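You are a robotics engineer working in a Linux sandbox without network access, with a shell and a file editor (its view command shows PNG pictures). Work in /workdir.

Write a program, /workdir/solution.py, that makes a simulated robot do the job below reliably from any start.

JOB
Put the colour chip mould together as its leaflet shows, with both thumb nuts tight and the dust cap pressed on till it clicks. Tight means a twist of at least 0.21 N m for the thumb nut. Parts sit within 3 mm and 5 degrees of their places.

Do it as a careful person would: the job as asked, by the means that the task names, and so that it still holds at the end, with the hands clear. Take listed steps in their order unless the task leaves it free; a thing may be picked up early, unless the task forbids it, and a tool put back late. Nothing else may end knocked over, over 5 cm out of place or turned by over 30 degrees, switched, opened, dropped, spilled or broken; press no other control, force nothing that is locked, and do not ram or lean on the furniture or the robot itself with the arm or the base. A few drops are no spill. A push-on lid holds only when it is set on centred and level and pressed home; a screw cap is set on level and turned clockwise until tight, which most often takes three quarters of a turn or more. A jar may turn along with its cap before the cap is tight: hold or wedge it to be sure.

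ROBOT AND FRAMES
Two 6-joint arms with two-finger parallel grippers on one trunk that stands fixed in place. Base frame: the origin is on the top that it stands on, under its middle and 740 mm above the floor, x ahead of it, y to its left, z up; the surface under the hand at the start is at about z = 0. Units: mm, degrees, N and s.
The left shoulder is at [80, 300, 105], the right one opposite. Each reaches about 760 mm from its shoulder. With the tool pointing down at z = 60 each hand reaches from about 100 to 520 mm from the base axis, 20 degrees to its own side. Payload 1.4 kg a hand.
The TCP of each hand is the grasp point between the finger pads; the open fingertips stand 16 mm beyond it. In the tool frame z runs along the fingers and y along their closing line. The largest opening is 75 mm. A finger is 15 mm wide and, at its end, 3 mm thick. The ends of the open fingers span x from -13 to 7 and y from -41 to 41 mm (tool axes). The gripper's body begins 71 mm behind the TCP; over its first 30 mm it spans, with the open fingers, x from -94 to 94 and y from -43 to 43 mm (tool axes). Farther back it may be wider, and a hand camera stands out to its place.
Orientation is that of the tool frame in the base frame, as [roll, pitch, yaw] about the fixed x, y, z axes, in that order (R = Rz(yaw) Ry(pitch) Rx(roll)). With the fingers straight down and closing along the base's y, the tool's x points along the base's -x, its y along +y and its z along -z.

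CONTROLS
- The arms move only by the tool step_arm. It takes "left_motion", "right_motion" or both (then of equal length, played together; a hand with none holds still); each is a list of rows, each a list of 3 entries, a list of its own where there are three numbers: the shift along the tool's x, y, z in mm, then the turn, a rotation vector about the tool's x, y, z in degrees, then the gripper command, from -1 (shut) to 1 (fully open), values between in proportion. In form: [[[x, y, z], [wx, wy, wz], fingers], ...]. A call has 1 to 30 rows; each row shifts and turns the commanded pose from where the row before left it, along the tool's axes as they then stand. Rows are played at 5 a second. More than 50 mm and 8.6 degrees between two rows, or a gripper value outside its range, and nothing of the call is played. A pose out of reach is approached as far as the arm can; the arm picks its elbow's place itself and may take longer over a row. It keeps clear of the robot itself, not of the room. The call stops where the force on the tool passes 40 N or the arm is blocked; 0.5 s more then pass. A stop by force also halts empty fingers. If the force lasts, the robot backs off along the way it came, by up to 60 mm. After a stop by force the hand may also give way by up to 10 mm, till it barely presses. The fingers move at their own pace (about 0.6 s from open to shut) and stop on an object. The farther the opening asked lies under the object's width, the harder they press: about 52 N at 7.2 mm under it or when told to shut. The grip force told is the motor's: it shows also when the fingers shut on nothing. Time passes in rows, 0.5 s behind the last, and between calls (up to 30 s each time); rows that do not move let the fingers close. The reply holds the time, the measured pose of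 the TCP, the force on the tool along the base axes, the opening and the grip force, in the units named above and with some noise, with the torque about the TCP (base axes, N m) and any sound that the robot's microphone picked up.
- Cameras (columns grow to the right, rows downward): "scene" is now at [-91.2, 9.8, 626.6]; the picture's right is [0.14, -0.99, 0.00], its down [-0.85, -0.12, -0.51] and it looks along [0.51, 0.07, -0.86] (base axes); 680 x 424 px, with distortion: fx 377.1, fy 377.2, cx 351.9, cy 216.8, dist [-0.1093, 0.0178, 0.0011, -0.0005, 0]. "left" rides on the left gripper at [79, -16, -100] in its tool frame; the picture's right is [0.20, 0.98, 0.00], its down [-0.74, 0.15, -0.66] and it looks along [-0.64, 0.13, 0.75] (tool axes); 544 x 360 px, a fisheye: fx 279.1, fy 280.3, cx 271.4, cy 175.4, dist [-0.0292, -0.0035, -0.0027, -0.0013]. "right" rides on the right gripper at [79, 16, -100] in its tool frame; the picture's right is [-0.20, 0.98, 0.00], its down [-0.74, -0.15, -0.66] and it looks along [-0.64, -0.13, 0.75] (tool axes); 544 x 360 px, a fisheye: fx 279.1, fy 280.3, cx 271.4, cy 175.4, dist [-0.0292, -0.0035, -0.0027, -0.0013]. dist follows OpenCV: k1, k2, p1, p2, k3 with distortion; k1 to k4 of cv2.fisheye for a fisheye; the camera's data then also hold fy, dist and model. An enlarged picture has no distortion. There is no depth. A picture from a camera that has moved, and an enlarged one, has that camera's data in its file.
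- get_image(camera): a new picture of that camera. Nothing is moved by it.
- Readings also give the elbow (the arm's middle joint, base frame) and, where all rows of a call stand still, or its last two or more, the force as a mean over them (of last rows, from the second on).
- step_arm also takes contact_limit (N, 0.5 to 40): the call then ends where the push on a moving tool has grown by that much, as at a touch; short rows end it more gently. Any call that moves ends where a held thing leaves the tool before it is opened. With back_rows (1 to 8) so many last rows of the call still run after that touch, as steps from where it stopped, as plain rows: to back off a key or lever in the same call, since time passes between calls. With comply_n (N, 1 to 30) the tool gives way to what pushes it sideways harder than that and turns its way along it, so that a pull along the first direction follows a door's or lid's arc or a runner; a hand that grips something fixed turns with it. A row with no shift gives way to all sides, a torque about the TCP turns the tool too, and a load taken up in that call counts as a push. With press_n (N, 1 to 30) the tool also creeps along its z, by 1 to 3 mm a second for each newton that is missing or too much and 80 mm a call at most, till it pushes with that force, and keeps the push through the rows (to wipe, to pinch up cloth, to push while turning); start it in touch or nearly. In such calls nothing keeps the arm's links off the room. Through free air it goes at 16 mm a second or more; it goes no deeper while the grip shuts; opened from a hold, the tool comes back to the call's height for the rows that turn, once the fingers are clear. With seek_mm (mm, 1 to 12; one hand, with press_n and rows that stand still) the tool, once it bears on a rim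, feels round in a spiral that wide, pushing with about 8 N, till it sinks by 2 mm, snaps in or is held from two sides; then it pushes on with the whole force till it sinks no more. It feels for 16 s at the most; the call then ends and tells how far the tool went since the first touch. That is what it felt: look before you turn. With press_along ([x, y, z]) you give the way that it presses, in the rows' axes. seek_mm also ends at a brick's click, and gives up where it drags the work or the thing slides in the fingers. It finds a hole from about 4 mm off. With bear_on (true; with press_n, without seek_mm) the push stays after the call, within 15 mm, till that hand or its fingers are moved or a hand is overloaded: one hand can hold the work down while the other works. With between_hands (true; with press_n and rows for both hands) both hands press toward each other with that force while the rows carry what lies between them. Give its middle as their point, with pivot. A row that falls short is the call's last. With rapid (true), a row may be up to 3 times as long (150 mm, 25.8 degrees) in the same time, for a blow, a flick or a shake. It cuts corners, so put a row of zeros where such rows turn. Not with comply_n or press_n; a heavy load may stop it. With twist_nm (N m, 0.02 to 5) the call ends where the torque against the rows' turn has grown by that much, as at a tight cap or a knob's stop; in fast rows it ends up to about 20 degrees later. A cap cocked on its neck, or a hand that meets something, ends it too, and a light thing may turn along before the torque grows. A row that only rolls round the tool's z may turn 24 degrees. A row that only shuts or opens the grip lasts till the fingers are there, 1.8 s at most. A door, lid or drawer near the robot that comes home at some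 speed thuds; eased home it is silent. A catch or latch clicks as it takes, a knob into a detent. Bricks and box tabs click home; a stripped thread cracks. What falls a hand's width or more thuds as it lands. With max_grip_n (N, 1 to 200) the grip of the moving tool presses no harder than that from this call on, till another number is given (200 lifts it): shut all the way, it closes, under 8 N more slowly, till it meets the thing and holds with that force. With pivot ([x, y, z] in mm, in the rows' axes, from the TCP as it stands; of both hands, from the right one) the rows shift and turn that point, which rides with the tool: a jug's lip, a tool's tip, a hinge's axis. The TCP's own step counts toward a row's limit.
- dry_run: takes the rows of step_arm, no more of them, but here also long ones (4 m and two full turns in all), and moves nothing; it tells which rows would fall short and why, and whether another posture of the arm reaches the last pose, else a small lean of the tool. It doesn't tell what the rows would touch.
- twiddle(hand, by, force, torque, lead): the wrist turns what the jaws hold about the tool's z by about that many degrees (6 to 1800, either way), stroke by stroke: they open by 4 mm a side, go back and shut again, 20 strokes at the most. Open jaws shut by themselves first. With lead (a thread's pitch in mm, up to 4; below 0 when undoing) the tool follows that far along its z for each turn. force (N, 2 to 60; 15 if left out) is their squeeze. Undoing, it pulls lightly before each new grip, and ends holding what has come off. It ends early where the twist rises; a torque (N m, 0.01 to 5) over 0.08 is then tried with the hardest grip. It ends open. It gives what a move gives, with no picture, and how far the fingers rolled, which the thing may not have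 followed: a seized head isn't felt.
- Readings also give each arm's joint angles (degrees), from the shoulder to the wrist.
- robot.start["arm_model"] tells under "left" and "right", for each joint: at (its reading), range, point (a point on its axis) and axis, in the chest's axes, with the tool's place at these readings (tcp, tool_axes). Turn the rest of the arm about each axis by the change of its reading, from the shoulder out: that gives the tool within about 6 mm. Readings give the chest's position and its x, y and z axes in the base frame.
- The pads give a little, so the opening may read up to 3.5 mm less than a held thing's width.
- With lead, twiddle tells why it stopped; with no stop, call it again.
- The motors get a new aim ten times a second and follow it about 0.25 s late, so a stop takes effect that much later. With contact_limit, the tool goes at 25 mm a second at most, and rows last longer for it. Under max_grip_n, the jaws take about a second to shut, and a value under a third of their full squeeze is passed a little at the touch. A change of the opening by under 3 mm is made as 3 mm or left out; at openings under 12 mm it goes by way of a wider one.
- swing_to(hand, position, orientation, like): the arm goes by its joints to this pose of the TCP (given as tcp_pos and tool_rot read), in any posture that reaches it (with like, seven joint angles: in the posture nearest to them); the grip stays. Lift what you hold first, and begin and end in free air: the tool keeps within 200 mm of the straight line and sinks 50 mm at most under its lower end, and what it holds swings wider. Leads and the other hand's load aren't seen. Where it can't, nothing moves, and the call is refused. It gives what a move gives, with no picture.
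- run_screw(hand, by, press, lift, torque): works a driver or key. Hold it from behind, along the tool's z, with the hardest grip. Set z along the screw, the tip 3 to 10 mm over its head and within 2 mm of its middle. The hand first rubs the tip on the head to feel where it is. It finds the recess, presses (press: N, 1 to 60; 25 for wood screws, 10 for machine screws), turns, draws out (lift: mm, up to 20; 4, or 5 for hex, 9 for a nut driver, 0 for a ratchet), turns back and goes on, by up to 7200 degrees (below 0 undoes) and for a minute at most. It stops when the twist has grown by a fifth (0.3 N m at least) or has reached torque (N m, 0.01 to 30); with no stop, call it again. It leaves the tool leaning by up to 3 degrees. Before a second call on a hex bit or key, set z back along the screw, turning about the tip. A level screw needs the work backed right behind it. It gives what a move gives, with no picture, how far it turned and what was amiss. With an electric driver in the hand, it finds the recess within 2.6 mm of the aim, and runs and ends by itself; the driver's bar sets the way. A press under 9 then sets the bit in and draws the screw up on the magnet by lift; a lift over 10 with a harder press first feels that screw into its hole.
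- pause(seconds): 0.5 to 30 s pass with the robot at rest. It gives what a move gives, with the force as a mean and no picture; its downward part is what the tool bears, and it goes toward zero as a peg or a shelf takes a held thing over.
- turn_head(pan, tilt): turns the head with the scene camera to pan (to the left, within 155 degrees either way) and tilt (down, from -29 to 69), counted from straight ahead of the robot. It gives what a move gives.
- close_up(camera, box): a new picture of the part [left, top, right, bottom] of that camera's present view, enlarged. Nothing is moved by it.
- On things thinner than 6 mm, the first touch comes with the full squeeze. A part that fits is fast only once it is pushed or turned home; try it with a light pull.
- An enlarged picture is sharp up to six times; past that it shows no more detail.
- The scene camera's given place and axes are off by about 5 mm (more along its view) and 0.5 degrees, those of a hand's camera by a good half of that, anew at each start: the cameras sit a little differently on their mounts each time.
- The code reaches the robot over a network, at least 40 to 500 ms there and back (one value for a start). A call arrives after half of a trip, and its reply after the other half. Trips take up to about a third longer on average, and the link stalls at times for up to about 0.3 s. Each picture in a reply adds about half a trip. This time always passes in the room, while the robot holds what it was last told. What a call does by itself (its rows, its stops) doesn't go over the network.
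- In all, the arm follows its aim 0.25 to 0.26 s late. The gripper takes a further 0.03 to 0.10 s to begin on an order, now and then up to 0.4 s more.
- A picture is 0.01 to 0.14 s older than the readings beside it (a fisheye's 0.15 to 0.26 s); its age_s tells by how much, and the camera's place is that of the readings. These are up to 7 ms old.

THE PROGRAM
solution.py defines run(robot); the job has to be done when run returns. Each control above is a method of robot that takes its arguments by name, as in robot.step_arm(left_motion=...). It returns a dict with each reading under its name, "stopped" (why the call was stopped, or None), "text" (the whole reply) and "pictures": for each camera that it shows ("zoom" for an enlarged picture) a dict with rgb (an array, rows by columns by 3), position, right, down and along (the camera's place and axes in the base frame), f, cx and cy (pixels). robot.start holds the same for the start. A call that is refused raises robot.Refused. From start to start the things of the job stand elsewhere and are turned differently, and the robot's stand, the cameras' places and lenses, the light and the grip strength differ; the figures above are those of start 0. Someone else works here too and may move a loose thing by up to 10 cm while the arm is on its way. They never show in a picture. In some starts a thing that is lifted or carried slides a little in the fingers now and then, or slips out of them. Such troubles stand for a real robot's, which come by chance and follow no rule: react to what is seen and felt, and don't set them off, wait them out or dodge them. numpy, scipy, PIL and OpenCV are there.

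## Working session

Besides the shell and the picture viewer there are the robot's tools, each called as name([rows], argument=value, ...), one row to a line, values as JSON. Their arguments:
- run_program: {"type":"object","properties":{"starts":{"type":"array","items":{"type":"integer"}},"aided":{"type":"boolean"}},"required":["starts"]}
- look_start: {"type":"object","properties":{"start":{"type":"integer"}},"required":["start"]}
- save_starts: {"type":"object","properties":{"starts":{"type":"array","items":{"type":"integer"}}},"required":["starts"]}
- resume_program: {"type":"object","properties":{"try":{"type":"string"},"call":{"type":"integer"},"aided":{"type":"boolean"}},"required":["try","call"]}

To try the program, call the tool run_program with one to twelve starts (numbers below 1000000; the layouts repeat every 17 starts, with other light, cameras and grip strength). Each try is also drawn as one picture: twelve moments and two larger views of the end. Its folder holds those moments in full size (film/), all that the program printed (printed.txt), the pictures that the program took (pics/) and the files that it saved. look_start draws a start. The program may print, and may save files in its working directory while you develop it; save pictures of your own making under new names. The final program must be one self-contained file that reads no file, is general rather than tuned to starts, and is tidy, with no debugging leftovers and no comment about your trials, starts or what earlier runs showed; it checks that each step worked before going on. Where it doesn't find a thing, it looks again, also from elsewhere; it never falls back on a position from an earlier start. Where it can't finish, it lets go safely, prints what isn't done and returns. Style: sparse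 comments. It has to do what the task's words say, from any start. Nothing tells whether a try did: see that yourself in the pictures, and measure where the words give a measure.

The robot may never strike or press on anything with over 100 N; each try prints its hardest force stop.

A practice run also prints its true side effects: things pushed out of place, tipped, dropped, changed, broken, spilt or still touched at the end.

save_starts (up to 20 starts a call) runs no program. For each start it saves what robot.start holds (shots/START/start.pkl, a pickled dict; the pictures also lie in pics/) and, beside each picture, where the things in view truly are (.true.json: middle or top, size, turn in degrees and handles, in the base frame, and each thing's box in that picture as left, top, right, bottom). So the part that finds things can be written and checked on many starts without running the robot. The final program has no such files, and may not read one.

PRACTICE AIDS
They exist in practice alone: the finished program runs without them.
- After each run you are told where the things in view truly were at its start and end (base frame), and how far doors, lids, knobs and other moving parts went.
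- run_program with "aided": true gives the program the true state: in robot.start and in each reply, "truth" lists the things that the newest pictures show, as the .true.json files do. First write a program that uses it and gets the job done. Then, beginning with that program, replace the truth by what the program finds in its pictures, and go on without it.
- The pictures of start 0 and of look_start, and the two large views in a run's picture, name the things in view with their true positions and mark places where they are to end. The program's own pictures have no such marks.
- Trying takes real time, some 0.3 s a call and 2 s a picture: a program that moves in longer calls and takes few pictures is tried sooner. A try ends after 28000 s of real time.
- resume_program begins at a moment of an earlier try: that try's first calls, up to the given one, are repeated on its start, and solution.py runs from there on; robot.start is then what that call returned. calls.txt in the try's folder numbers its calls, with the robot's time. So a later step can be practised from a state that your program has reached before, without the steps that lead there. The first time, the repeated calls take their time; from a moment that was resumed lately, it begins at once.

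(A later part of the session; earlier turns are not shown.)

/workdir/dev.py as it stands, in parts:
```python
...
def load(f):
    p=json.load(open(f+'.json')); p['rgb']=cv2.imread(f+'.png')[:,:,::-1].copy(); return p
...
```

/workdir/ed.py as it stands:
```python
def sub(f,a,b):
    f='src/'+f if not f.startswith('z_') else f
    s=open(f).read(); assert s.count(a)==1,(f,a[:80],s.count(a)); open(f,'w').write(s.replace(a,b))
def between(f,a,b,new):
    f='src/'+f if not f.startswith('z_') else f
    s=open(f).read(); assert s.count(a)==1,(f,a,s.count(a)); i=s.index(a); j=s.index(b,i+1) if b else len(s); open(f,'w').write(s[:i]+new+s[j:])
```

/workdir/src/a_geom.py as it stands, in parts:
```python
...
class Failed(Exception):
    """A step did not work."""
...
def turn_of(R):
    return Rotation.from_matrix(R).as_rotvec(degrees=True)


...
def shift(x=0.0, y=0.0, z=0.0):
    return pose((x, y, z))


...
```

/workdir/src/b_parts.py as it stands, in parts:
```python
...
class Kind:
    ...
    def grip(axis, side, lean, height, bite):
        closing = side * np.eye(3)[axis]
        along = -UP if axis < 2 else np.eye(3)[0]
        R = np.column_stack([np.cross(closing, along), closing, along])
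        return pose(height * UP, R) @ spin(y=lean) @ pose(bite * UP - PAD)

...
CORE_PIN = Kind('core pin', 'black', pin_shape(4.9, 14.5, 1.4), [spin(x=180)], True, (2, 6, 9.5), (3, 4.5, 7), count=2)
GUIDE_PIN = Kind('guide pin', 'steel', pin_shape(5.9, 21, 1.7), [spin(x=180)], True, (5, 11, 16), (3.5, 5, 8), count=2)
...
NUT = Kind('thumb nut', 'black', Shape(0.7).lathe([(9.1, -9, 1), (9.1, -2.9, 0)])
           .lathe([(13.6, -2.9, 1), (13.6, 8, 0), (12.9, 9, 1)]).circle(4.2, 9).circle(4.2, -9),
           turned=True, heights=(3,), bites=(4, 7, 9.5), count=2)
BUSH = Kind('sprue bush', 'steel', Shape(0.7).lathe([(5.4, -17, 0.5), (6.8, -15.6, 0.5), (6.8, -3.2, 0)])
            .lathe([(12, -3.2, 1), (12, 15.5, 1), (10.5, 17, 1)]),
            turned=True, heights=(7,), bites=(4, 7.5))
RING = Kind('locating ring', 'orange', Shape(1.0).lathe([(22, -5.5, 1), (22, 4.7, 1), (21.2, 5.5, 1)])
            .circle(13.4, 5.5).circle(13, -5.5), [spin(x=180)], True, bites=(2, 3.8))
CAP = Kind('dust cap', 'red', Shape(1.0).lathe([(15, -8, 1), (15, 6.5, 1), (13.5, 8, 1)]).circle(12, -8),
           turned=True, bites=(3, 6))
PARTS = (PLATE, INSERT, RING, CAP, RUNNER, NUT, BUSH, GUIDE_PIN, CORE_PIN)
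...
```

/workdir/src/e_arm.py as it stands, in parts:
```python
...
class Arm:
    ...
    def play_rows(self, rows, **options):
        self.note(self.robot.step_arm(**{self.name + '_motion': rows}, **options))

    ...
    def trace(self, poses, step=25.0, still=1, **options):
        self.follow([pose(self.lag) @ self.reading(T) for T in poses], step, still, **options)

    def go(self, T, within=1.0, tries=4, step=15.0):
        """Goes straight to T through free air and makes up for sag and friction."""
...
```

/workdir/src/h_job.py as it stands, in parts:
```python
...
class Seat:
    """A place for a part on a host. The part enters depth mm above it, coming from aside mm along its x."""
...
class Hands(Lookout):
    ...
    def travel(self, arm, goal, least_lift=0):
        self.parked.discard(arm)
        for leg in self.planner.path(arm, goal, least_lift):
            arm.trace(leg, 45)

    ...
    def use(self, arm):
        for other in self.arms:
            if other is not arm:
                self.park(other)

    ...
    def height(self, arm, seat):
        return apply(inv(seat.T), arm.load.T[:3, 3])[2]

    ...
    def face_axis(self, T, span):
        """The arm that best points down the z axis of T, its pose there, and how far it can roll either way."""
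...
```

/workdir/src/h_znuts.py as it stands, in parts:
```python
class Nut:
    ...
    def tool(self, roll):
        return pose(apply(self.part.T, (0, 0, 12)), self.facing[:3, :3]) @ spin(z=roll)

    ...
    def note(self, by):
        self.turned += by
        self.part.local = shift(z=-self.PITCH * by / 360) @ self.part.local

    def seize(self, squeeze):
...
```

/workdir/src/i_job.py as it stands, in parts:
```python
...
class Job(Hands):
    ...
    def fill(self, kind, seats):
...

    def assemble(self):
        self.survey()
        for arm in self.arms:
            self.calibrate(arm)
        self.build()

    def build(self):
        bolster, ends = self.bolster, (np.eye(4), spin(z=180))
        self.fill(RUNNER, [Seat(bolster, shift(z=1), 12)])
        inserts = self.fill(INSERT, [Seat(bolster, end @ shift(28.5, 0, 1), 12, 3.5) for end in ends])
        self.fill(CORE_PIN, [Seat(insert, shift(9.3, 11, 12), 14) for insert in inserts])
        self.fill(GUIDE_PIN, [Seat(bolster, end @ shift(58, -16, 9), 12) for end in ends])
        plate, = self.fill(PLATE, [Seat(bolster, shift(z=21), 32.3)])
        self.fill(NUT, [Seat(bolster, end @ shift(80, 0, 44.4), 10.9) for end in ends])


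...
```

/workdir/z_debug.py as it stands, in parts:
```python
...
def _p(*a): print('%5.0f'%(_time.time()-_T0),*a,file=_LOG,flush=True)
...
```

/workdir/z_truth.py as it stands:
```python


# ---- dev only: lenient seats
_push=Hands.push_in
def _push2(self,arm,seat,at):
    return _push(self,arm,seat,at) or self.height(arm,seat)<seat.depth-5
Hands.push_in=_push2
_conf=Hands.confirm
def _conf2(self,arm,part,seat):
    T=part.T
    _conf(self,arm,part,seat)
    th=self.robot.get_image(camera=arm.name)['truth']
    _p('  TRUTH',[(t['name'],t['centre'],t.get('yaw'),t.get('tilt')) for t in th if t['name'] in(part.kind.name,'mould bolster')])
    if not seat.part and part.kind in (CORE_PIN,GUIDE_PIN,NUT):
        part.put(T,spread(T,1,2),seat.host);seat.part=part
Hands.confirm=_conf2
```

```bash
cd /workdir; grep -v "  go \|  grip\|  o[0-9]" runs/018_start22/log.txt | sed -e 's/off \[[^]]*\] //' | cut -c1-175
```

```text
   25 ARM left 100
   27   TRUTH [('ster', [245.0, 15.0, 42.0], -90.0), ('late', [245.0, 15.0, 51.0], -90.0), (' nut', [245.0, -65.0, 74.0], -59.0), (' nut', [245.0, 95.0, 74.0], -95.0)]
  378 TURNED 2089.3053540998753 [80.  -0.  37.3]
  380   TRUTH [('ster', [245.0, 15.0, 42.0], -90.0), ('late', [245.0, 15.0, 51.0], -90.0), (' nut', [245.0, -65.0, 74.0], -59.0), (' nut', [245.0, 95.0, 67.0], -21.0)]
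  405 ARM right 100
  406   TRUTH [('ster', [245.0, 15.0, 42.0], -90.0), ('late', [245.0, 15.0, 51.0], -90.0), (' nut', [245.0, -65.0, 74.0], -59.0), (' nut', [245.0, 95.0, 67.0], -21.0)]
  781 TURNED 2089.9051544806453 [-79.6  -0.2  36.7]
  783   TRUTH [('ster', [245.0, 15.0, 42.0], -90.0), ('late', [244.0, 15.0, 51.0], -90.0), (' nut', [245.0, -65.0, 67.0], 16.0), (' nut', [245.0, 95.0, 67.0], -21.0)]
  786 STATE wound 711
  804   TRUTH [('ster', [245.0, 15.0, 42.0], -90.0), ('late', [244.0, 15.0, 51.0], -90.0), (' nut', [245.0, -65.0, 67.0], 16.0), (' nut', [245.0, 95.0, 67.0], -21.0)]
  810    turned 2095.9 rolllag 0.0 F [-0.1, 0.4, 1.0] M [-0.06, 0.07, -0.01] 26.2
  815    turned 2101.4 rolllag 0.5 F [-0.3, -2.0, -0.4] M [0.18, 0.08, 0.03] 26.2
  820    turned 2107.7 rolllag 0.2 F [0.0, -1.1, 0.7] M [0.03, 0.03, 0.04] 26.2
  826    turned 2113.5 rolllag 0.4 F [0.4, -0.1, 0.0] M [-0.32, 0.28, 0.02] 26.2
  832    turned 2119.4 rolllag 0.5 F [-0.4, -0.6, 0.5] M [0.05, -0.06, 0.05] 26.2
  838    turned 2125.5 rolllag 0.4 F [-0.7, -1.2, 0.2] M [-0.06, -0.01, 0.02] 26.2
  843    turned 2131.7 rolllag 0.2 F [-1.1, -1.1, -0.2] M [0.17, 0.1, -0.01] 26.2
  848    turned 2137.5 rolllag 0.4 F [-0.6, -0.3, 0.2] M [-0.04, 0.06, 0.06] 26.2
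  853    turned 2143.3 rolllag 0.6 F [-0.7, -1.3, 0.3] M [0.06, -0.13, 0.05] 26.2
  858    turned 2149.2 rolllag 0.7 F [0.3, -0.4, -1.1] M [-0.15, 0.18, 0.01] 26.2
  863    turned 2155.3 rolllag 0.6 F [-0.9, -0.7, 0.5] M [-0.21, 0.04, 0.04] 26.2
  869    turned 2161.3 rolllag 0.6 F [-0.9, -1.8, -0.2] M [0.2, 0.03, 0.0] 26.2
  873    turned 2167.0 rolllag 0.9 F [1.1, -0.6, 1.4] M [0.16, 0.28, 0.07] 26.2
  878    turned 2173.4 rolllag 0.5 F [-0.6, -0.2, 0.1] M [-0.15, -0.18, 0.05] 26.2
  883    turned 2179.1 rolllag 0.8 F [0.3, -0.3, 0.2] M [-0.23, -0.11, 0.07] 26.2
  888    turned 2184.5 rolllag 1.4 F [0.3, -0.3, -0.6] M [-0.01, -0.02, 0.1] 26.2
  892    turned 2190.5 rolllag 1.4 F [-0.1, -0.3, 0.2] M [0.04, -0.06, 0.13] 26.2
  897    turned 2195.4 rolllag 2.6 F [1.0, -0.9, 0.0] M [0.09, -0.02, 0.18] 26.2
  902    turned 2200.8 rolllag 3.2 F [0.9, -0.8, 0.6] M [-0.04, -0.06, 0.32] 26.2
  904   TRUTH [('ster', [245.0, 15.0, 42.0], -90.0), ('late', [244.0, 15.0, 51.0], -90.0), (' nut', [245.0, -65.0, 67.0], -94.0), (' nut', [245.0, 95.0, 67.0], -21.0)]
  911   TRUTH [('ster', [245.0, 15.0, 42.0], -90.0), ('late', [244.0, 15.0, 51.0], -90.0), (' nut', [245.0, -65.0, 67.0], -95.0), (' nut', [245.0, 95.0, 67.0], -21.0)]
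  939   TRUTH [('ster', [245.0, 15.0, 42.0], -90.0), ('late', [244.0, 15.0, 51.0], -90.0), (' nut', [245.0, -65.0, 67.0], -95.0), (' nut', [245.0, 95.0, 67.0], -21.0)]
  945    turned 2094.8 rolllag 0.5 F [-2.4, 0.1, 0.2] M [-0.06, -0.25, 0.05] 26.9
  951    turned 2100.9 rolllag 0.4 F [-1.4, 0.3, -0.7] M [-0.26, -0.22, 0.06] 26.9
  956    turned 2106.2 rolllag 1.1 F [-2.1, 0.9, -1.2] M [-0.18, -0.14, 0.09] 26.9
  960    turned 2112.2 rolllag 1.1 F [-2.2, 1.0, -0.1] M [-0.33, 0.02, 0.09] 26.9
  964    turned 2117.9 rolllag 1.4 F [-2.5, 1.6, 0.0] M [-0.23, -0.07, 0.11] 26.9
  969    turned 2123.5 rolllag 1.8 F [-0.7, 0.6, 0.7] M [-0.3, 0.04, 0.15] 26.9
  974    turned 2129.3 rolllag 2.0 F [-0.6, -1.2, 1.8] M [0.08, 0.1, 0.16] 26.9
  978    turned 2135.3 rolllag 2.1 F [-0.6, 0.2, -0.7] M [0.09, -0.03, 0.16] 26.9
  984    turned 2141.1 rolllag 2.2 F [-1.6, -0.7, 0.6] M [0.2, -0.02, 0.14] 26.9
  990    turned 2147.1 rolllag 2.2 F [-1.1, 0.0, -0.1] M [0.01, 0.07, 0.19] 26.9
  995    turned 2153.1 rolllag 2.2 F [-1.2, 0.2, 0.0] M [-0.05, 0.08, 0.2] 26.9
 1000    turned 2158.6 rolllag 2.7 F [-0.9, -0.3, -0.3] M [0.02, 0.1, 0.24] 26.9
 1004    turned 2164.3 rolllag 3.0 F [1.0, -0.5, -0.5] M [-0.21, 0.25, 0.25] 26.9
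 1009    turned 2170.4 rolllag 2.9 F [-0.6, 0.5, -0.7] M [-0.03, 0.11, 0.27] 26.9
 1014    turned 2175.9 rolllag 3.4 F [-0.1, 0.4, 0.7] M [-0.04, 0.09, 0.33] 26.9
 1018    turned 2181.6 rolllag 3.7 F [0.0, -0.6, -0.2] M [0.1, -0.11, 0.37] 26.9
 1024    turned 2187.2 rolllag 4.1 F [-1.7, -0.3, 0.5] M [0.07, -0.33, 0.4] 26.9
 1030    turned 2192.7 rolllag 4.6 F [-2.4, -0.9, 0.0] M [0.16, -0.05, 0.49] 26.9
 1032   TRUTH [('ster', [245.0, 15.0, 42.0], -90.0), ('late', [245.0, 15.0, 51.0], -90.0), (' nut', [245.0, -65.0, 67.0], -95.0), (' nut', [245.0, 95.0, 67.0], -122.0)]
 1039   TRUTH [('ster', [245.0, 15.0, 42.0], -90.0), ('late', [245.0, 15.0, 51.0], -90.0), (' nut', [245.0, -65.0, 67.0], -95.0), (' nut', [245.0, 95.0, 67.0], -122.0)]
 1068   TRUTH [('ster', [245.0, 15.0, 42.0], -90.0), ('late', [245.0, 15.0, 51.0], -90.0), (' nut', [245.0, -65.0, 67.0], -95.0), (' nut', [245.0, 95.0, 67.0], -122.0)]
 1072    turned 2201.5 rolllag 2.3 F [0.4, -2.2, -1.3] M [0.07, -0.04, 0.35] 26.7
 1077    turned 2203.6 rolllag 3.2 F [2.1, -0.4, 1.1] M [-0.16, 0.15, 0.43] 26.9
 1081    turned 2206.8 rolllag 3.0 F [-0.2, -1.1, -0.6] M [0.0, -0.01, 0.41] 26.9
 1086    turned 2209.8 rolllag 3.0 F [0.0, -0.3, 0.0] M [-0.16, 0.05, 0.34] 26.7
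 1091    turned 2213.2 rolllag 2.6 F [-0.4, -0.4, -0.8] M [-0.25, 0.1, 0.28] 26.7
 1097    turned 2216.9 rolllag 1.9 F [0.5, -0.1, 0.0] M [-0.19, 0.05, 0.13] 26.2
 1102    turned 2219.7 rolllag 2.1 F [0.2, -0.2, 0.5] M [-0.21, 0.11, 0.23] 26.0
 1107    turned 2221.6 rolllag 3.2 F [0.0, 0.5, -0.7] M [-0.06, 0.1, 0.39] 26.0
 1112    turned 2223.3 rolllag 4.5 F [0.6, -1.5, -0.6] M [0.04, -0.04, 0.57] 26.0
 1113   TRUTH [('ster', [245.0, 15.0, 42.0], -90.0), ('late', [245.0, 15.0, 51.0], -90.0), (' nut', [245.0, -65.0, 67.0], -96.0), (' nut', [245.0, 95.0, 67.0], -122.0)]
 1119   TRUTH [('ster', [245.0, 15.0, 42.0], -90.0), ('late', [245.0, 15.0, 51.0], -90.0), (' nut', [244.0, -65.0, 67.0], -96.0), (' nut', [245.0, 95.0, 67.0], -122.0)]
 1152   TRUTH [('ster', [245.0, 15.0, 42.0], -90.0), ('late', [245.0, 15.0, 51.0], -90.0), (' nut', [244.0, -65.0, 67.0], -96.0), (' nut', [245.0, 95.0, 67.0], -122.0)]
 1156    turned 2193.6 rolllag 2.1 F [-0.4, 0.1, 0.0] M [0.02, 0.05, 0.21] 26.2
 1160    turned 2195.5 rolllag 3.2 F [-0.3, -1.7, -1.1] M [0.19, 0.17, 0.32] 26.2
 1165    turned 2197.7 rolllag 4.0 F [0.2, -1.6, -0.1] M [0.42, 0.26, 0.45] 26.2
 1171    turned 2200.4 rolllag 4.3 F [-0.6, -2.5, 1.0] M [0.48, 0.25, 0.45] 26.2
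 1177    turned 2203.1 rolllag 4.6 F [0.1, -1.6, 0.7] M [0.4, 0.22, 0.48] 26.2
 1179   TRUTH [('ster', [245.0, 15.0, 42.0], -90.0), ('late', [245.0, 15.0, 51.0], -90.0), (' nut', [244.0, -65.0, 67.0], -96.0), (' nut', [246.0, 95.0, 67.0], -127.0)]
 1186   TRUTH [('ster', [245.0, 15.0, 42.0], -90.0), ('late', [245.0, 15.0, 51.0], -90.0), (' nut', [244.0, -65.0, 67.0], -96.0), (' nut', [246.0, 95.0, 67.0], -127.0)]
 1186 STATE tight 828
 1201   TRUTH [('ster', [245.0, 15.0, 42.0], -90.0), ('late', [245.0, 15.0, 51.0], -90.0), (' nut', [244.0, -65.0, 67.0], -96.0), (' nut', [246.0, 95.0, 67.0], -127.0)]
 1206    turned 2204.8 rolllag 1.3 F [-0.8, 0.2, -0.1] M [-0.07, -0.11, 0.12] 26.5
 1212    turned 2206.9 rolllag 2.2 F [-0.5, -0.5, 0.1] M [0.18, 0.3, 0.22] 26.2
 1218    turned 2209.3 rolllag 2.8 F [-1.5, -1.6, 0.3] M [0.27, 0.24, 0.25] 26.0
 1223    turned 2211.3 rolllag 3.8 F [-0.4, -2.4, 0.0] M [0.23, 0.1, 0.43] 26.0
 1228    turned 2213.3 rolllag 4.8 F [-0.9, -2.5, 0.3] M [0.43, 0.37, 0.55] 26.2
 1234    turned 2215.9 rolllag 5.2 F [0.1, -2.2, -0.4] M [0.4, 0.38, 0.55] 26.2
 1239    turned 2218.9 rolllag 5.2 F [-1.9, 0.3, 0.8] M [-0.17, 0.02, 0.66] 26.2
 1244    turned 2221.7 rolllag 5.4 F [-1.3, -1.5, -0.8] M [0.38, 0.12, 0.57] 26.5
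 1249    turned 2224.5 rolllag 5.5 F [0.3, -1.5, -0.4] M [0.4, 0.26, 0.6] 26.7
 1253    turned 2228.2 rolllag 4.8 F [-0.3, -0.7, -0.3] M [0.38, 0.17, 0.47] 26.7
 1258    turned 2231.6 rolllag 4.4 F [0.1, -0.3, 0.4] M [0.36, 0.19, 0.44] 26.9
 1263    turned 2235.3 rolllag 3.7 F [0.9, -1.5, 0.1] M [0.42, 0.25, 0.4] 26.9
 1267    turned 2238.5 rolllag 3.5 F [1.1, -0.5, -0.1] M [0.32, 0.15, 0.31] 26.7
 1272    turned 2242.4 rolllag 2.6 F [0.2, -0.9, -0.2] M [0.35, 0.14, 0.22] 26.5
 1278    turned 2245.6 rolllag 2.5 F [-0.3, -0.7, 0.9] M [0.31, 0.14, 0.19] 26.2
 1284    turned 2248.0 rolllag 3.1 F [-0.2, -0.8, 0.3] M [-0.1, 0.03, 0.32] 26.0
 1289    turned 2249.6 rolllag 4.5 F [-0.5, -0.4, 0.5] M [0.2, 0.12, 0.46] 26.0
 1293    turned 2251.3 rolllag 5.8 F [0.2, -1.7, -0.5] M [0.52, 0.13, 0.59] 26.0
 1298    turned 2253.9 rolllag 6.2 F [-0.8, -1.6, 0.7] M [0.31, 0.11, 0.68] 26.2
 1303    turned 2257.0 rolllag 6.1 F [0.8, -2.4, 0.5] M [0.44, 0.1, 0.65] 26.2
 1307    turned 2260.3 rolllag 5.8 F [1.1, -2.3, 0.3] M [0.38, 0.1, 0.61] 26.5
 1312    turned 2263.8 rolllag 5.2 F [0.2, -2.0, -0.1] M [0.09, 0.02, 0.52] 26.7
 1317    turned 2269.4 rolllag 2.6 F [0.2, -0.8, 0.1] M [0.32, 0.06, 0.2] 26.2
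 1322    turned 2272.3 rolllag 2.7 F [0.3, -1.1, -0.4] M [0.11, -0.08, 0.26] 25.8
 1324   TRUTH [('ster', [245.0, 15.0, 42.0], -91.0), ('late', [245.0, 15.0, 51.0], -91.0), (' nut', [244.0, -65.0, 67.0], -96.0), (' nut', [246.0, 95.0, 67.0], -139.0)]
 1330   TRUTH [('ster', [245.0, 15.0, 42.0], -91.0), ('late', [245.0, 15.0, 51.0], -91.0), (' nut', [244.0, -65.0, 67.0], -96.0), (' nut', [246.0, 95.0, 67.0], -139.0)]
 1330 shrink [('top plate', np.float64(0.1)), ('cavity insert', np.float64(0.0)), ('cavity insert', np.float64(0.0)), ('locating ring', np.float64(0.0)), ('dust cap', np.float
```

```bash
cd /workdir
python3 - <<'E'
from ed import *
s=open('src/h_znuts.py').read()
s+='''
    def tighten(self):
        """Turns in small steps till the twist is well over what is asked, or nearly so and the fingers slip."""
        arm, most, beyond = self.arm, 0.0, 0.0
        for _ in range(6):
            self.seize(200)
            start = roll = self.roll
            twist = 0.0
            try:
                while roll < self.span - 12 and most < 0.42 and beyond < 40:
                    step = np.clip((0.45 - twist) / 0.036, 3, 12)
                    roll, beyond = roll + step, beyond + step * (most > 0.33)
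                    arm.trace([self.tool(roll)], still=2)
                    twist = arm.reply[arm.name + '_ft_torque'][2]
                    most = max(most, twist)
            finally:
                self.note(self.roll - start)
            if most > 0.33:
                return
        raise Failed('a thumb nut does not get tight')
'''
open('src/h_znuts.py','w').write(s)
sub('i_job.py','''        self.fill(NUT, [Seat(bolster, end @ shift(80, 0, 44.4), 10.9) for end in ends])
''','''        nuts = self.fill(NUT, [Seat(bolster, end @ shift(80, 0, 44.4), 10.9) for end in ends])
        self.screw_down(nuts)
        bush, = self.fill(BUSH, [Seat(plate, shift(z=10.2), 13.8)])
        self.fill(RING, [Seat(bush, shift(z=2.3), 20.2)])
        cap, = self.fill(CAP, [Seat(bush, shift(z=20), 5)])
        self.press(cap)
''')
sub('i_job.py','''    def assemble(self):''','''    def screw_down(self, parts):
        pass

    def press(self, cap):
        pass

    def assemble(self):''')
sub('z_truth.py','part.kind in (CORE_PIN,GUIDE_PIN,NUT)','part.kind in (BUSH,RING,CAP)')
sub('z_truth.py','self.height(arm,seat)<seat.depth-5','self.height(arm,seat)<seat.depth-(5 if arm.load.kind is not CAP else 1)')
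E
cat > z_exp.py <<'E'

def _truth(job,arm):
    th=job.robot.get_image(camera=arm.name)['truth']
    _p('  TRUTH',[(t['name'][-4:],t['centre'],t.get('tilt')) for t in th if t['name'] in ('dust cap','sprue bush','locating ring','mould bolster')])
def _resumed(job):
    job.build()
    cap=job.done['dust cap'][0]
    arm,T,_=job.face_axis(cap.T@shift(z=24),0);job.use(arm);arm.grip(0,200)
    job.travel(arm,T@shift(z=-25));arm.go(T@shift(z=-3),.8);arm.go(T@shift(z=-.5),.6)
    for n in (4,8,14,20,26,30):
        arm.play_rows([[[0,0,0],[0,0,0],-1]]*8,press_n=n)
        _p('PRESS',n,arm.T[:3,3]-T[:3,3],turn_of(arm.T[:3,:3]@T[:3,:3].T),arm.reply[arm.name+'_contact_force'],[l for l in arm.reply['text'].split('\n') if not l.startswith(('left','right','chest','head'))],[k for k in arm.reply if not k.startswith(('left','right','chest','head'))])
        _truth(job,arm)
    arm.play_rows([[[0,0,0],[0,0,0],-1]]*3);_p('rest',arm.T[:3,3]-T[:3,3],arm.reply[arm.name+'_contact_force'])
    arm.play_rows([[[0,0,-10],[0,0,0],-1]]*3);_p('up30',arm.T[:3,3]-T[:3,3],arm.reply[arm.name+'_contact_force'])
    arm.play_rows([[[0,0,-10],[0,0,0],-1]]*3);_p('up60',arm.T[:3,3]-T[:3,3],arm.reply[arm.name+'_contact_force'])
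    _truth(job,arm)
    _p('shrink',[(t.kind.name,float(round(100*job.belief.x[t.shrink][0],1))) for t in job.things if t.kind in PARTS])
E
python3 mkstate.py 018 828; ./build.sh z_truth.py z_debug.py z_exp.py z_state.py; sed -n '826,829p' runs/018_start22/calls.txt; wc -l runs/018_start22/calls.txt
```

```text
runs/018_start22/state_828.pkl
826 1572.9 s step_arm
827 1574.7 s step_arm
828 1575.1 s get_image
829 1576.5 s step_arm
866 runs/018_start22/calls.txt
```

resume_program(try="018_start22", call=828, aided=true)

```text
start 22: the program crashed; ended at 1915 s after 238 calls; force stops 0; side effects: none; picture: runs/019_start22/film.png
truly, at the start (base frame, mm): mould bolster middle [245.0, 15.0, 42.0], turned -90.0 degrees; cavity insert middle [325.0, 260.0, 21.0], turned 32.0 degrees; guide pin middle [438.0, 51.0, 29.0], turned -82.0 degrees; core pin middle [457.0, 313.0, 23.0], turned 85.0 degrees; cavity insert middle [331.0, 187.0, 21.0], turned -41.0 degrees; guide pin middle [450.0, 135.0, 29.0], turned -58.0 degrees; core pin middle [471.0, 221.0, 15.0], turned 32.0 degrees; runner block middle [89.0, 58.0, 13.0], turned -96.0 degrees; top plate middle [390.0, -5.0, 23.0], turned -90.0 degrees; sprue bush middle [299.0, -175.0, 25.0], turned -95.0 degrees; locating ring middle [394.0, -260.0, 14.0], turned -96.0 degrees; dust cap middle [311.0, -269.0, 16.0], turned -100.0 degrees; thumb nut middle [156.0, -70.0, 10.0], turned -94.0 degrees; thumb nut middle [213.0, -179.0, 17.0], turned -178.0 degrees; orange t-shirt middle [353.0, 464.0, 32.0], its own corners (two of the hem, then the upper outer ends) [[393.0, 417.0, 2.0], [353.0, 481.0, 1.0], [372.0, 575.0, 7.0], [422.0, 495.0, 13.0]], the middle of its top edge [374.0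, 584.0, 4.0], 19% lying open; folded orange t-shirt middle [281.0, -428.0, 31.0], turned -89.0 degrees
truly, at the end (base frame, mm): mould bolster middle [245.0, 15.0, 42.0], turned -90.0 degrees; cavity insert middle [245.0, -14.0, 31.0], turned -90.0 degrees; guide pin middle [228.0, -43.0, 39.0], turned -105.0 degrees; core pin middle [234.0, 51.0, 42.0], turned 79.0 degrees; cavity insert middle [245.0, 43.0, 31.0], turned 90.0 degrees; guide pin middle [261.0, 73.0, 39.0], turned -119.0 degrees; core pin middle [256.0, -23.0, 42.0], turned -57.0 degrees; runner block middle [245.0, 15.0, 31.0], turned -90.0 degrees; top plate middle [245.0, 15.0, 51.0], turned -90.0 degrees; sprue bush middle [243.0, -162.0, 20.0], turned -120.0 degrees; dust cap middle [311.0, -269.0, 16.0], turned -100.0 degrees; thumb nut middle [244.0, -65.0, 67.0], turned -96.0 degrees; thumb nut middle [246.0, 95.0, 67.0], turned -127.0 degrees; orange t-shirt middle [353.0, 464.0, 32.0], its own corners (two of the hem, then the upper outer ends) [[393.0, 417.0, 2.0], [353.0, 481.0, 1.0], [372.0, 575.0, 7.0], [422.0, 495.0, 13.0]], the middle of its top edge [374.0, 584.0, 4.0], 19% lying open; blue kit board middle [315.0, 15.0, 12.0], turned -90.0 degrees; folded orange t-shirt middle [281.0, -428.0, 31.0], turned -89.0 degrees
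truly, parts that move: air compressor power switch turns from 0 (shut) to 50 (open) degrees: -0 at the start, -0 to -0 on the way, -0 at the end
too many troubles
```

```bash
cd /workdir; grep -v "  go \|  held\|bolster score\|plate score" runs/019_start22/log.txt | cut -c1-165 | head -70
```

```text
 1174 STATE before sprue bush 828
 1174 plan sprue bush right cost 18.4 from [ 299.9 -177.8   40.3] z [ 1.2  0.7 -9.9] to [246.2  12.2  76.8] z [ 0.6  1.1 -9.9] seat 0 [36, 36]
 1174 plan sprue bush right cost 18.4 from [ 299.9 -177.8   40.3] z [ 1.2  0.7 -9.9] to [246.2  12.2  76.8] z [ 0.6  1.1 -9.9] seat 0 [36, 36]
 1188   grip right 49.0 -> 48.9 0.0
 1190   o1 polish sprue bush 0.89 [ 299.8 -173.7   24.9] axis [ 0.  -0.1 10. ]
 1190   o2 sprue bush score 0.89 seen 201 sur 1 d [ 0. -0. -0.] [ 0.3  0.2 -0. ] at [ 299.8 -173.7   25. ]
 1190 plan sprue bush right cost 17.4 from [ 298.1 -175.    40.3] z [ 1.1  0.7 -9.9] to [246.2  12.2  76.8] z [ 0.6  1.1 -9.9] seat 0 [36, 36]
 1191   grip right 36 -> 35.9 0.2
 1194   o3 sprue bush score 0.94 seen 200 sur 0 d [ 0.1 -0.1  0.2] [ 0.1 -0.  -0. ] at [ 300.  -174.    25.2]
 1201   grip right 0 -> 22.7 60.1
 1206   o4 sprue bush score 0.90 seen 142 sur 1 d [0.7 0.2 0.1] [ 0.1 -0.2  0. ] at [ 299.4 -174.1   65.1]
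 1214   STOPPED stopped in row 11 (right hand): the held thing left the tool; the commanded pose is now the measured one
 1214 TROUBLE the right arm was stopped: stopped in row 11 (right hand): the held thing left the tool; the commanded pose is now the measured one call 846
 1215   grip right 0 -> 0.0 45.8
 1264   o5 sprue bush score 0.83 seen 186 sur 0 d [ 0.8 -0.1 -1.1] [-0.  0.  0.] at [350.2 -31.   18.9]
 1264 scan sprue bush 22 [[350.0, -31.0, 20.0]]
 1264 plan sprue bush right cost 59.8 from [340.5 -31.   28.1] z [ 1.3  0.  -9.9] to [ 235.2 -160.2   28.3] z [ 1.1 -0.7 -9.9] seat None [36, 36]
 1265 plan sprue bush right cost 59.8 from [340.5 -31.   28.1] z [ 1.3  0.  -9.9] to [ 235.2 -160.2   28.3] z [ 1.1 -0.7 -9.9] seat None [36, 36]
 1280   grip right 49.0 -> 49.1 0.1
 1282   o6 polish sprue bush 0.85 [350.1 -29.9  20.3] axis [-10.   -0.1  -0. ]
 1282   o7 sprue bush score 0.85 seen 183 sur 0 d [-0.2  0.   0.3] [ 0.  -0.2 -0. ] at [350.1 -29.9  20.3]
 1282 plan sprue bush right cost 58.5 from [340.8 -30.1  28.3] z [ 1.3  0.  -9.9] to [ 235.2 -160.2   28.3] z [ 1.1 -0.7 -9.9] seat None [36, 36]
 1284   grip right 36 -> 36.1 0.1
 1289   o8 sprue bush score 0.85 seen 184 sur 1 d [ 0.6 -0.2  0.4] [0.  0.1 0.1] at [350.5 -30.2  20.4]
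 1298   grip right 0 -> 22.7 59.2
 1302   o9 sprue bush score 0.91 seen 136 sur 0 d [ 0.5 -0.1  0.2] [-0.   0.1  0.2] at [351.4 -32.2  60.3]
 1313   o10 sprue bush score 0.92 seen 137 sur 0 d [ 0.1 -0.1 -0.2] [ 0.  0. -0.] at [ 244.3 -166.5   49. ]
 1323   grip right 36 -> 35.7 0.1
 1326 plan sprue bush right cost 42.2 from [ 232.1 -158.8   25.5] z [ 6.1 -3.6 -7.1] to [ 238.5 -162.1   38.7] z [ 6.1 -3.5 -7.1] seat None [36, 36]
 1326 plan sprue bush right cost 42.2 from [ 232.1 -158.8   25.5] z [ 6.1 -3.6 -7.1] to [ 238.5 -162.1   38.7] z [ 6.1 -3.5 -7.1] seat None [36, 36]
 1331   grip right 49.0 -> 48.7 0.0
 1332   o11 polish sprue bush 0.50 [ 247.8 -162.4   21.4] axis [-8.7  4.8 -1.1]
 1333   o12 sprue bush score 0.52 seen 183 sur 1 d [ 3.5 -2.3 -1.3] [-0.6 -1.   0.7] at [ 250.9 -164.3   20.3]
 1333 TROUBLE the sprue bush is not where it was call 912
 1377   o13 sprue bush score 0.65 seen 69 sur 7 d [-9.2  4.2 23.2] [-0.  -0.1  0. ] at [ 136.5 -108.6   35.6]
 1377 scan sprue bush 22 [[144.0, -112.0, 17.0]]
 1377 plan sprue bush left cost 43.9 from [ 155.6 -111.8   30.8] z [-3.7 -0.  -9.3] to [237.8 191.4  41.2] z [ 6.1  3.5 -7.1] seat None [36, 36]
 1377 plan sprue bush left cost 43.9 from [ 155.6 -111.8   30.8] z [-3.7 -0.  -9.3] to [237.8 191.4  41.2] z [ 6.1  3.5 -7.1] seat None [36, 36]
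 1397   grip left 49.0 -> 49.4 0.1
 1398   o14 polish sprue bush 0.36 [ 156.9 -130.5   25.3] axis [ 7.9  0.  -6.1]
 1398 TROUBLE the sprue bush is not where it was call 952
 1451   o15 sprue bush score 0.64 seen 69 sur 13 d [ -7.6 -25.5  19.3] [ 0.   3.1 -0.1] at [ 137.9 -102.7   32.3]
 1451 scan sprue bush 22 [[144.0, -104.0, 17.0]]
 1451 plan sprue bush right cost 60.2 from [ 148.1 -104.1   28.3] z [ 1.4  0.  -9.9] to [ 236.  -160.3   28.5] z [ 2.2 -1.3 -9.7] seat None [36, 36]
 1452 plan sprue bush right cost 60.2 from [ 148.1 -104.1   28.3] z [ 1.4  0.  -9.9] to [ 236.  -160.3   28.5] z [ 2.2 -1.3 -9.7] seat None [36, 36]
 1466   grip right 49.0 -> 48.7 0.0
 1467   o16 polish sprue bush 0.32 [ 149.4 -112.7   28.7] axis [-8.  -0.1 -5.9]
 1467 TROUBLE the sprue bush is not where it was call 990
 1520 scan sprue bush 24 []
 1581   o17 sprue bush score 0.61 seen 71 sur 3 d [-3.6 -8.4 10.1] [ 0.2  3.6 -0.4] at [141.9 -85.2  23.1]
 1581 scan sprue bush 26 [[145.0, -86.0, 15.0]]
 1582 plan sprue bush right cost 60.2 from [149.4 -86.   26.2] z [ 1.4  0.  -9.9] to [ 236.  -160.2   28.5] z [ 2.2 -1.3 -9.7] seat None [36, 36]
 1582 plan sprue bush right cost 60.2 from [149.4 -86.   26.2] z [ 1.4  0.  -9.9] to [ 236.  -160.2   28.5] z [ 2.2 -1.3 -9.7] seat None [36, 36]
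 1605   grip right 49.0 -> 48.7 0.0
 1607   o18 polish sprue bush 0.31 [151.7 -99.5  26. ] axis [-8.1 -0.1 -5.9]
```

```bash
cd /workdir && wc -l src/*.py z_*.py && cat build.sh lg.sh
```

```text
   209 src/a_geom.py
   165 src/b_parts.py
   247 src/c_vision.py
   125 src/d_belief.py
   194 src/e_arm.py
   130 src/f_plan.py
   231 src/g_look.py
   264 src/h_job.py
    84 src/h_znuts.py
   124 src/i_job.py
   116 z_debug.py
    18 z_exp.py
     2 z_state.py
    16 z_truth.py
  1925 total
#!/bin/bash
# usage: build.sh [extra dev files]
cd /workdir; cat src/*.py "$@" > solution.py; python3 -m py_compile solution.py
#!/bin/bash
# key lines of a run log
for d in "$@"; do for f in runs/$d*/log.txt; do echo "== $f"; grep -E "SURVEY|TROUBLE|INSTALLED|NOT SEATED|STOPPED|SOUND|stir|TIGHT|PRESS|END" $f | cut -c1-${W:-150}; done; done
```

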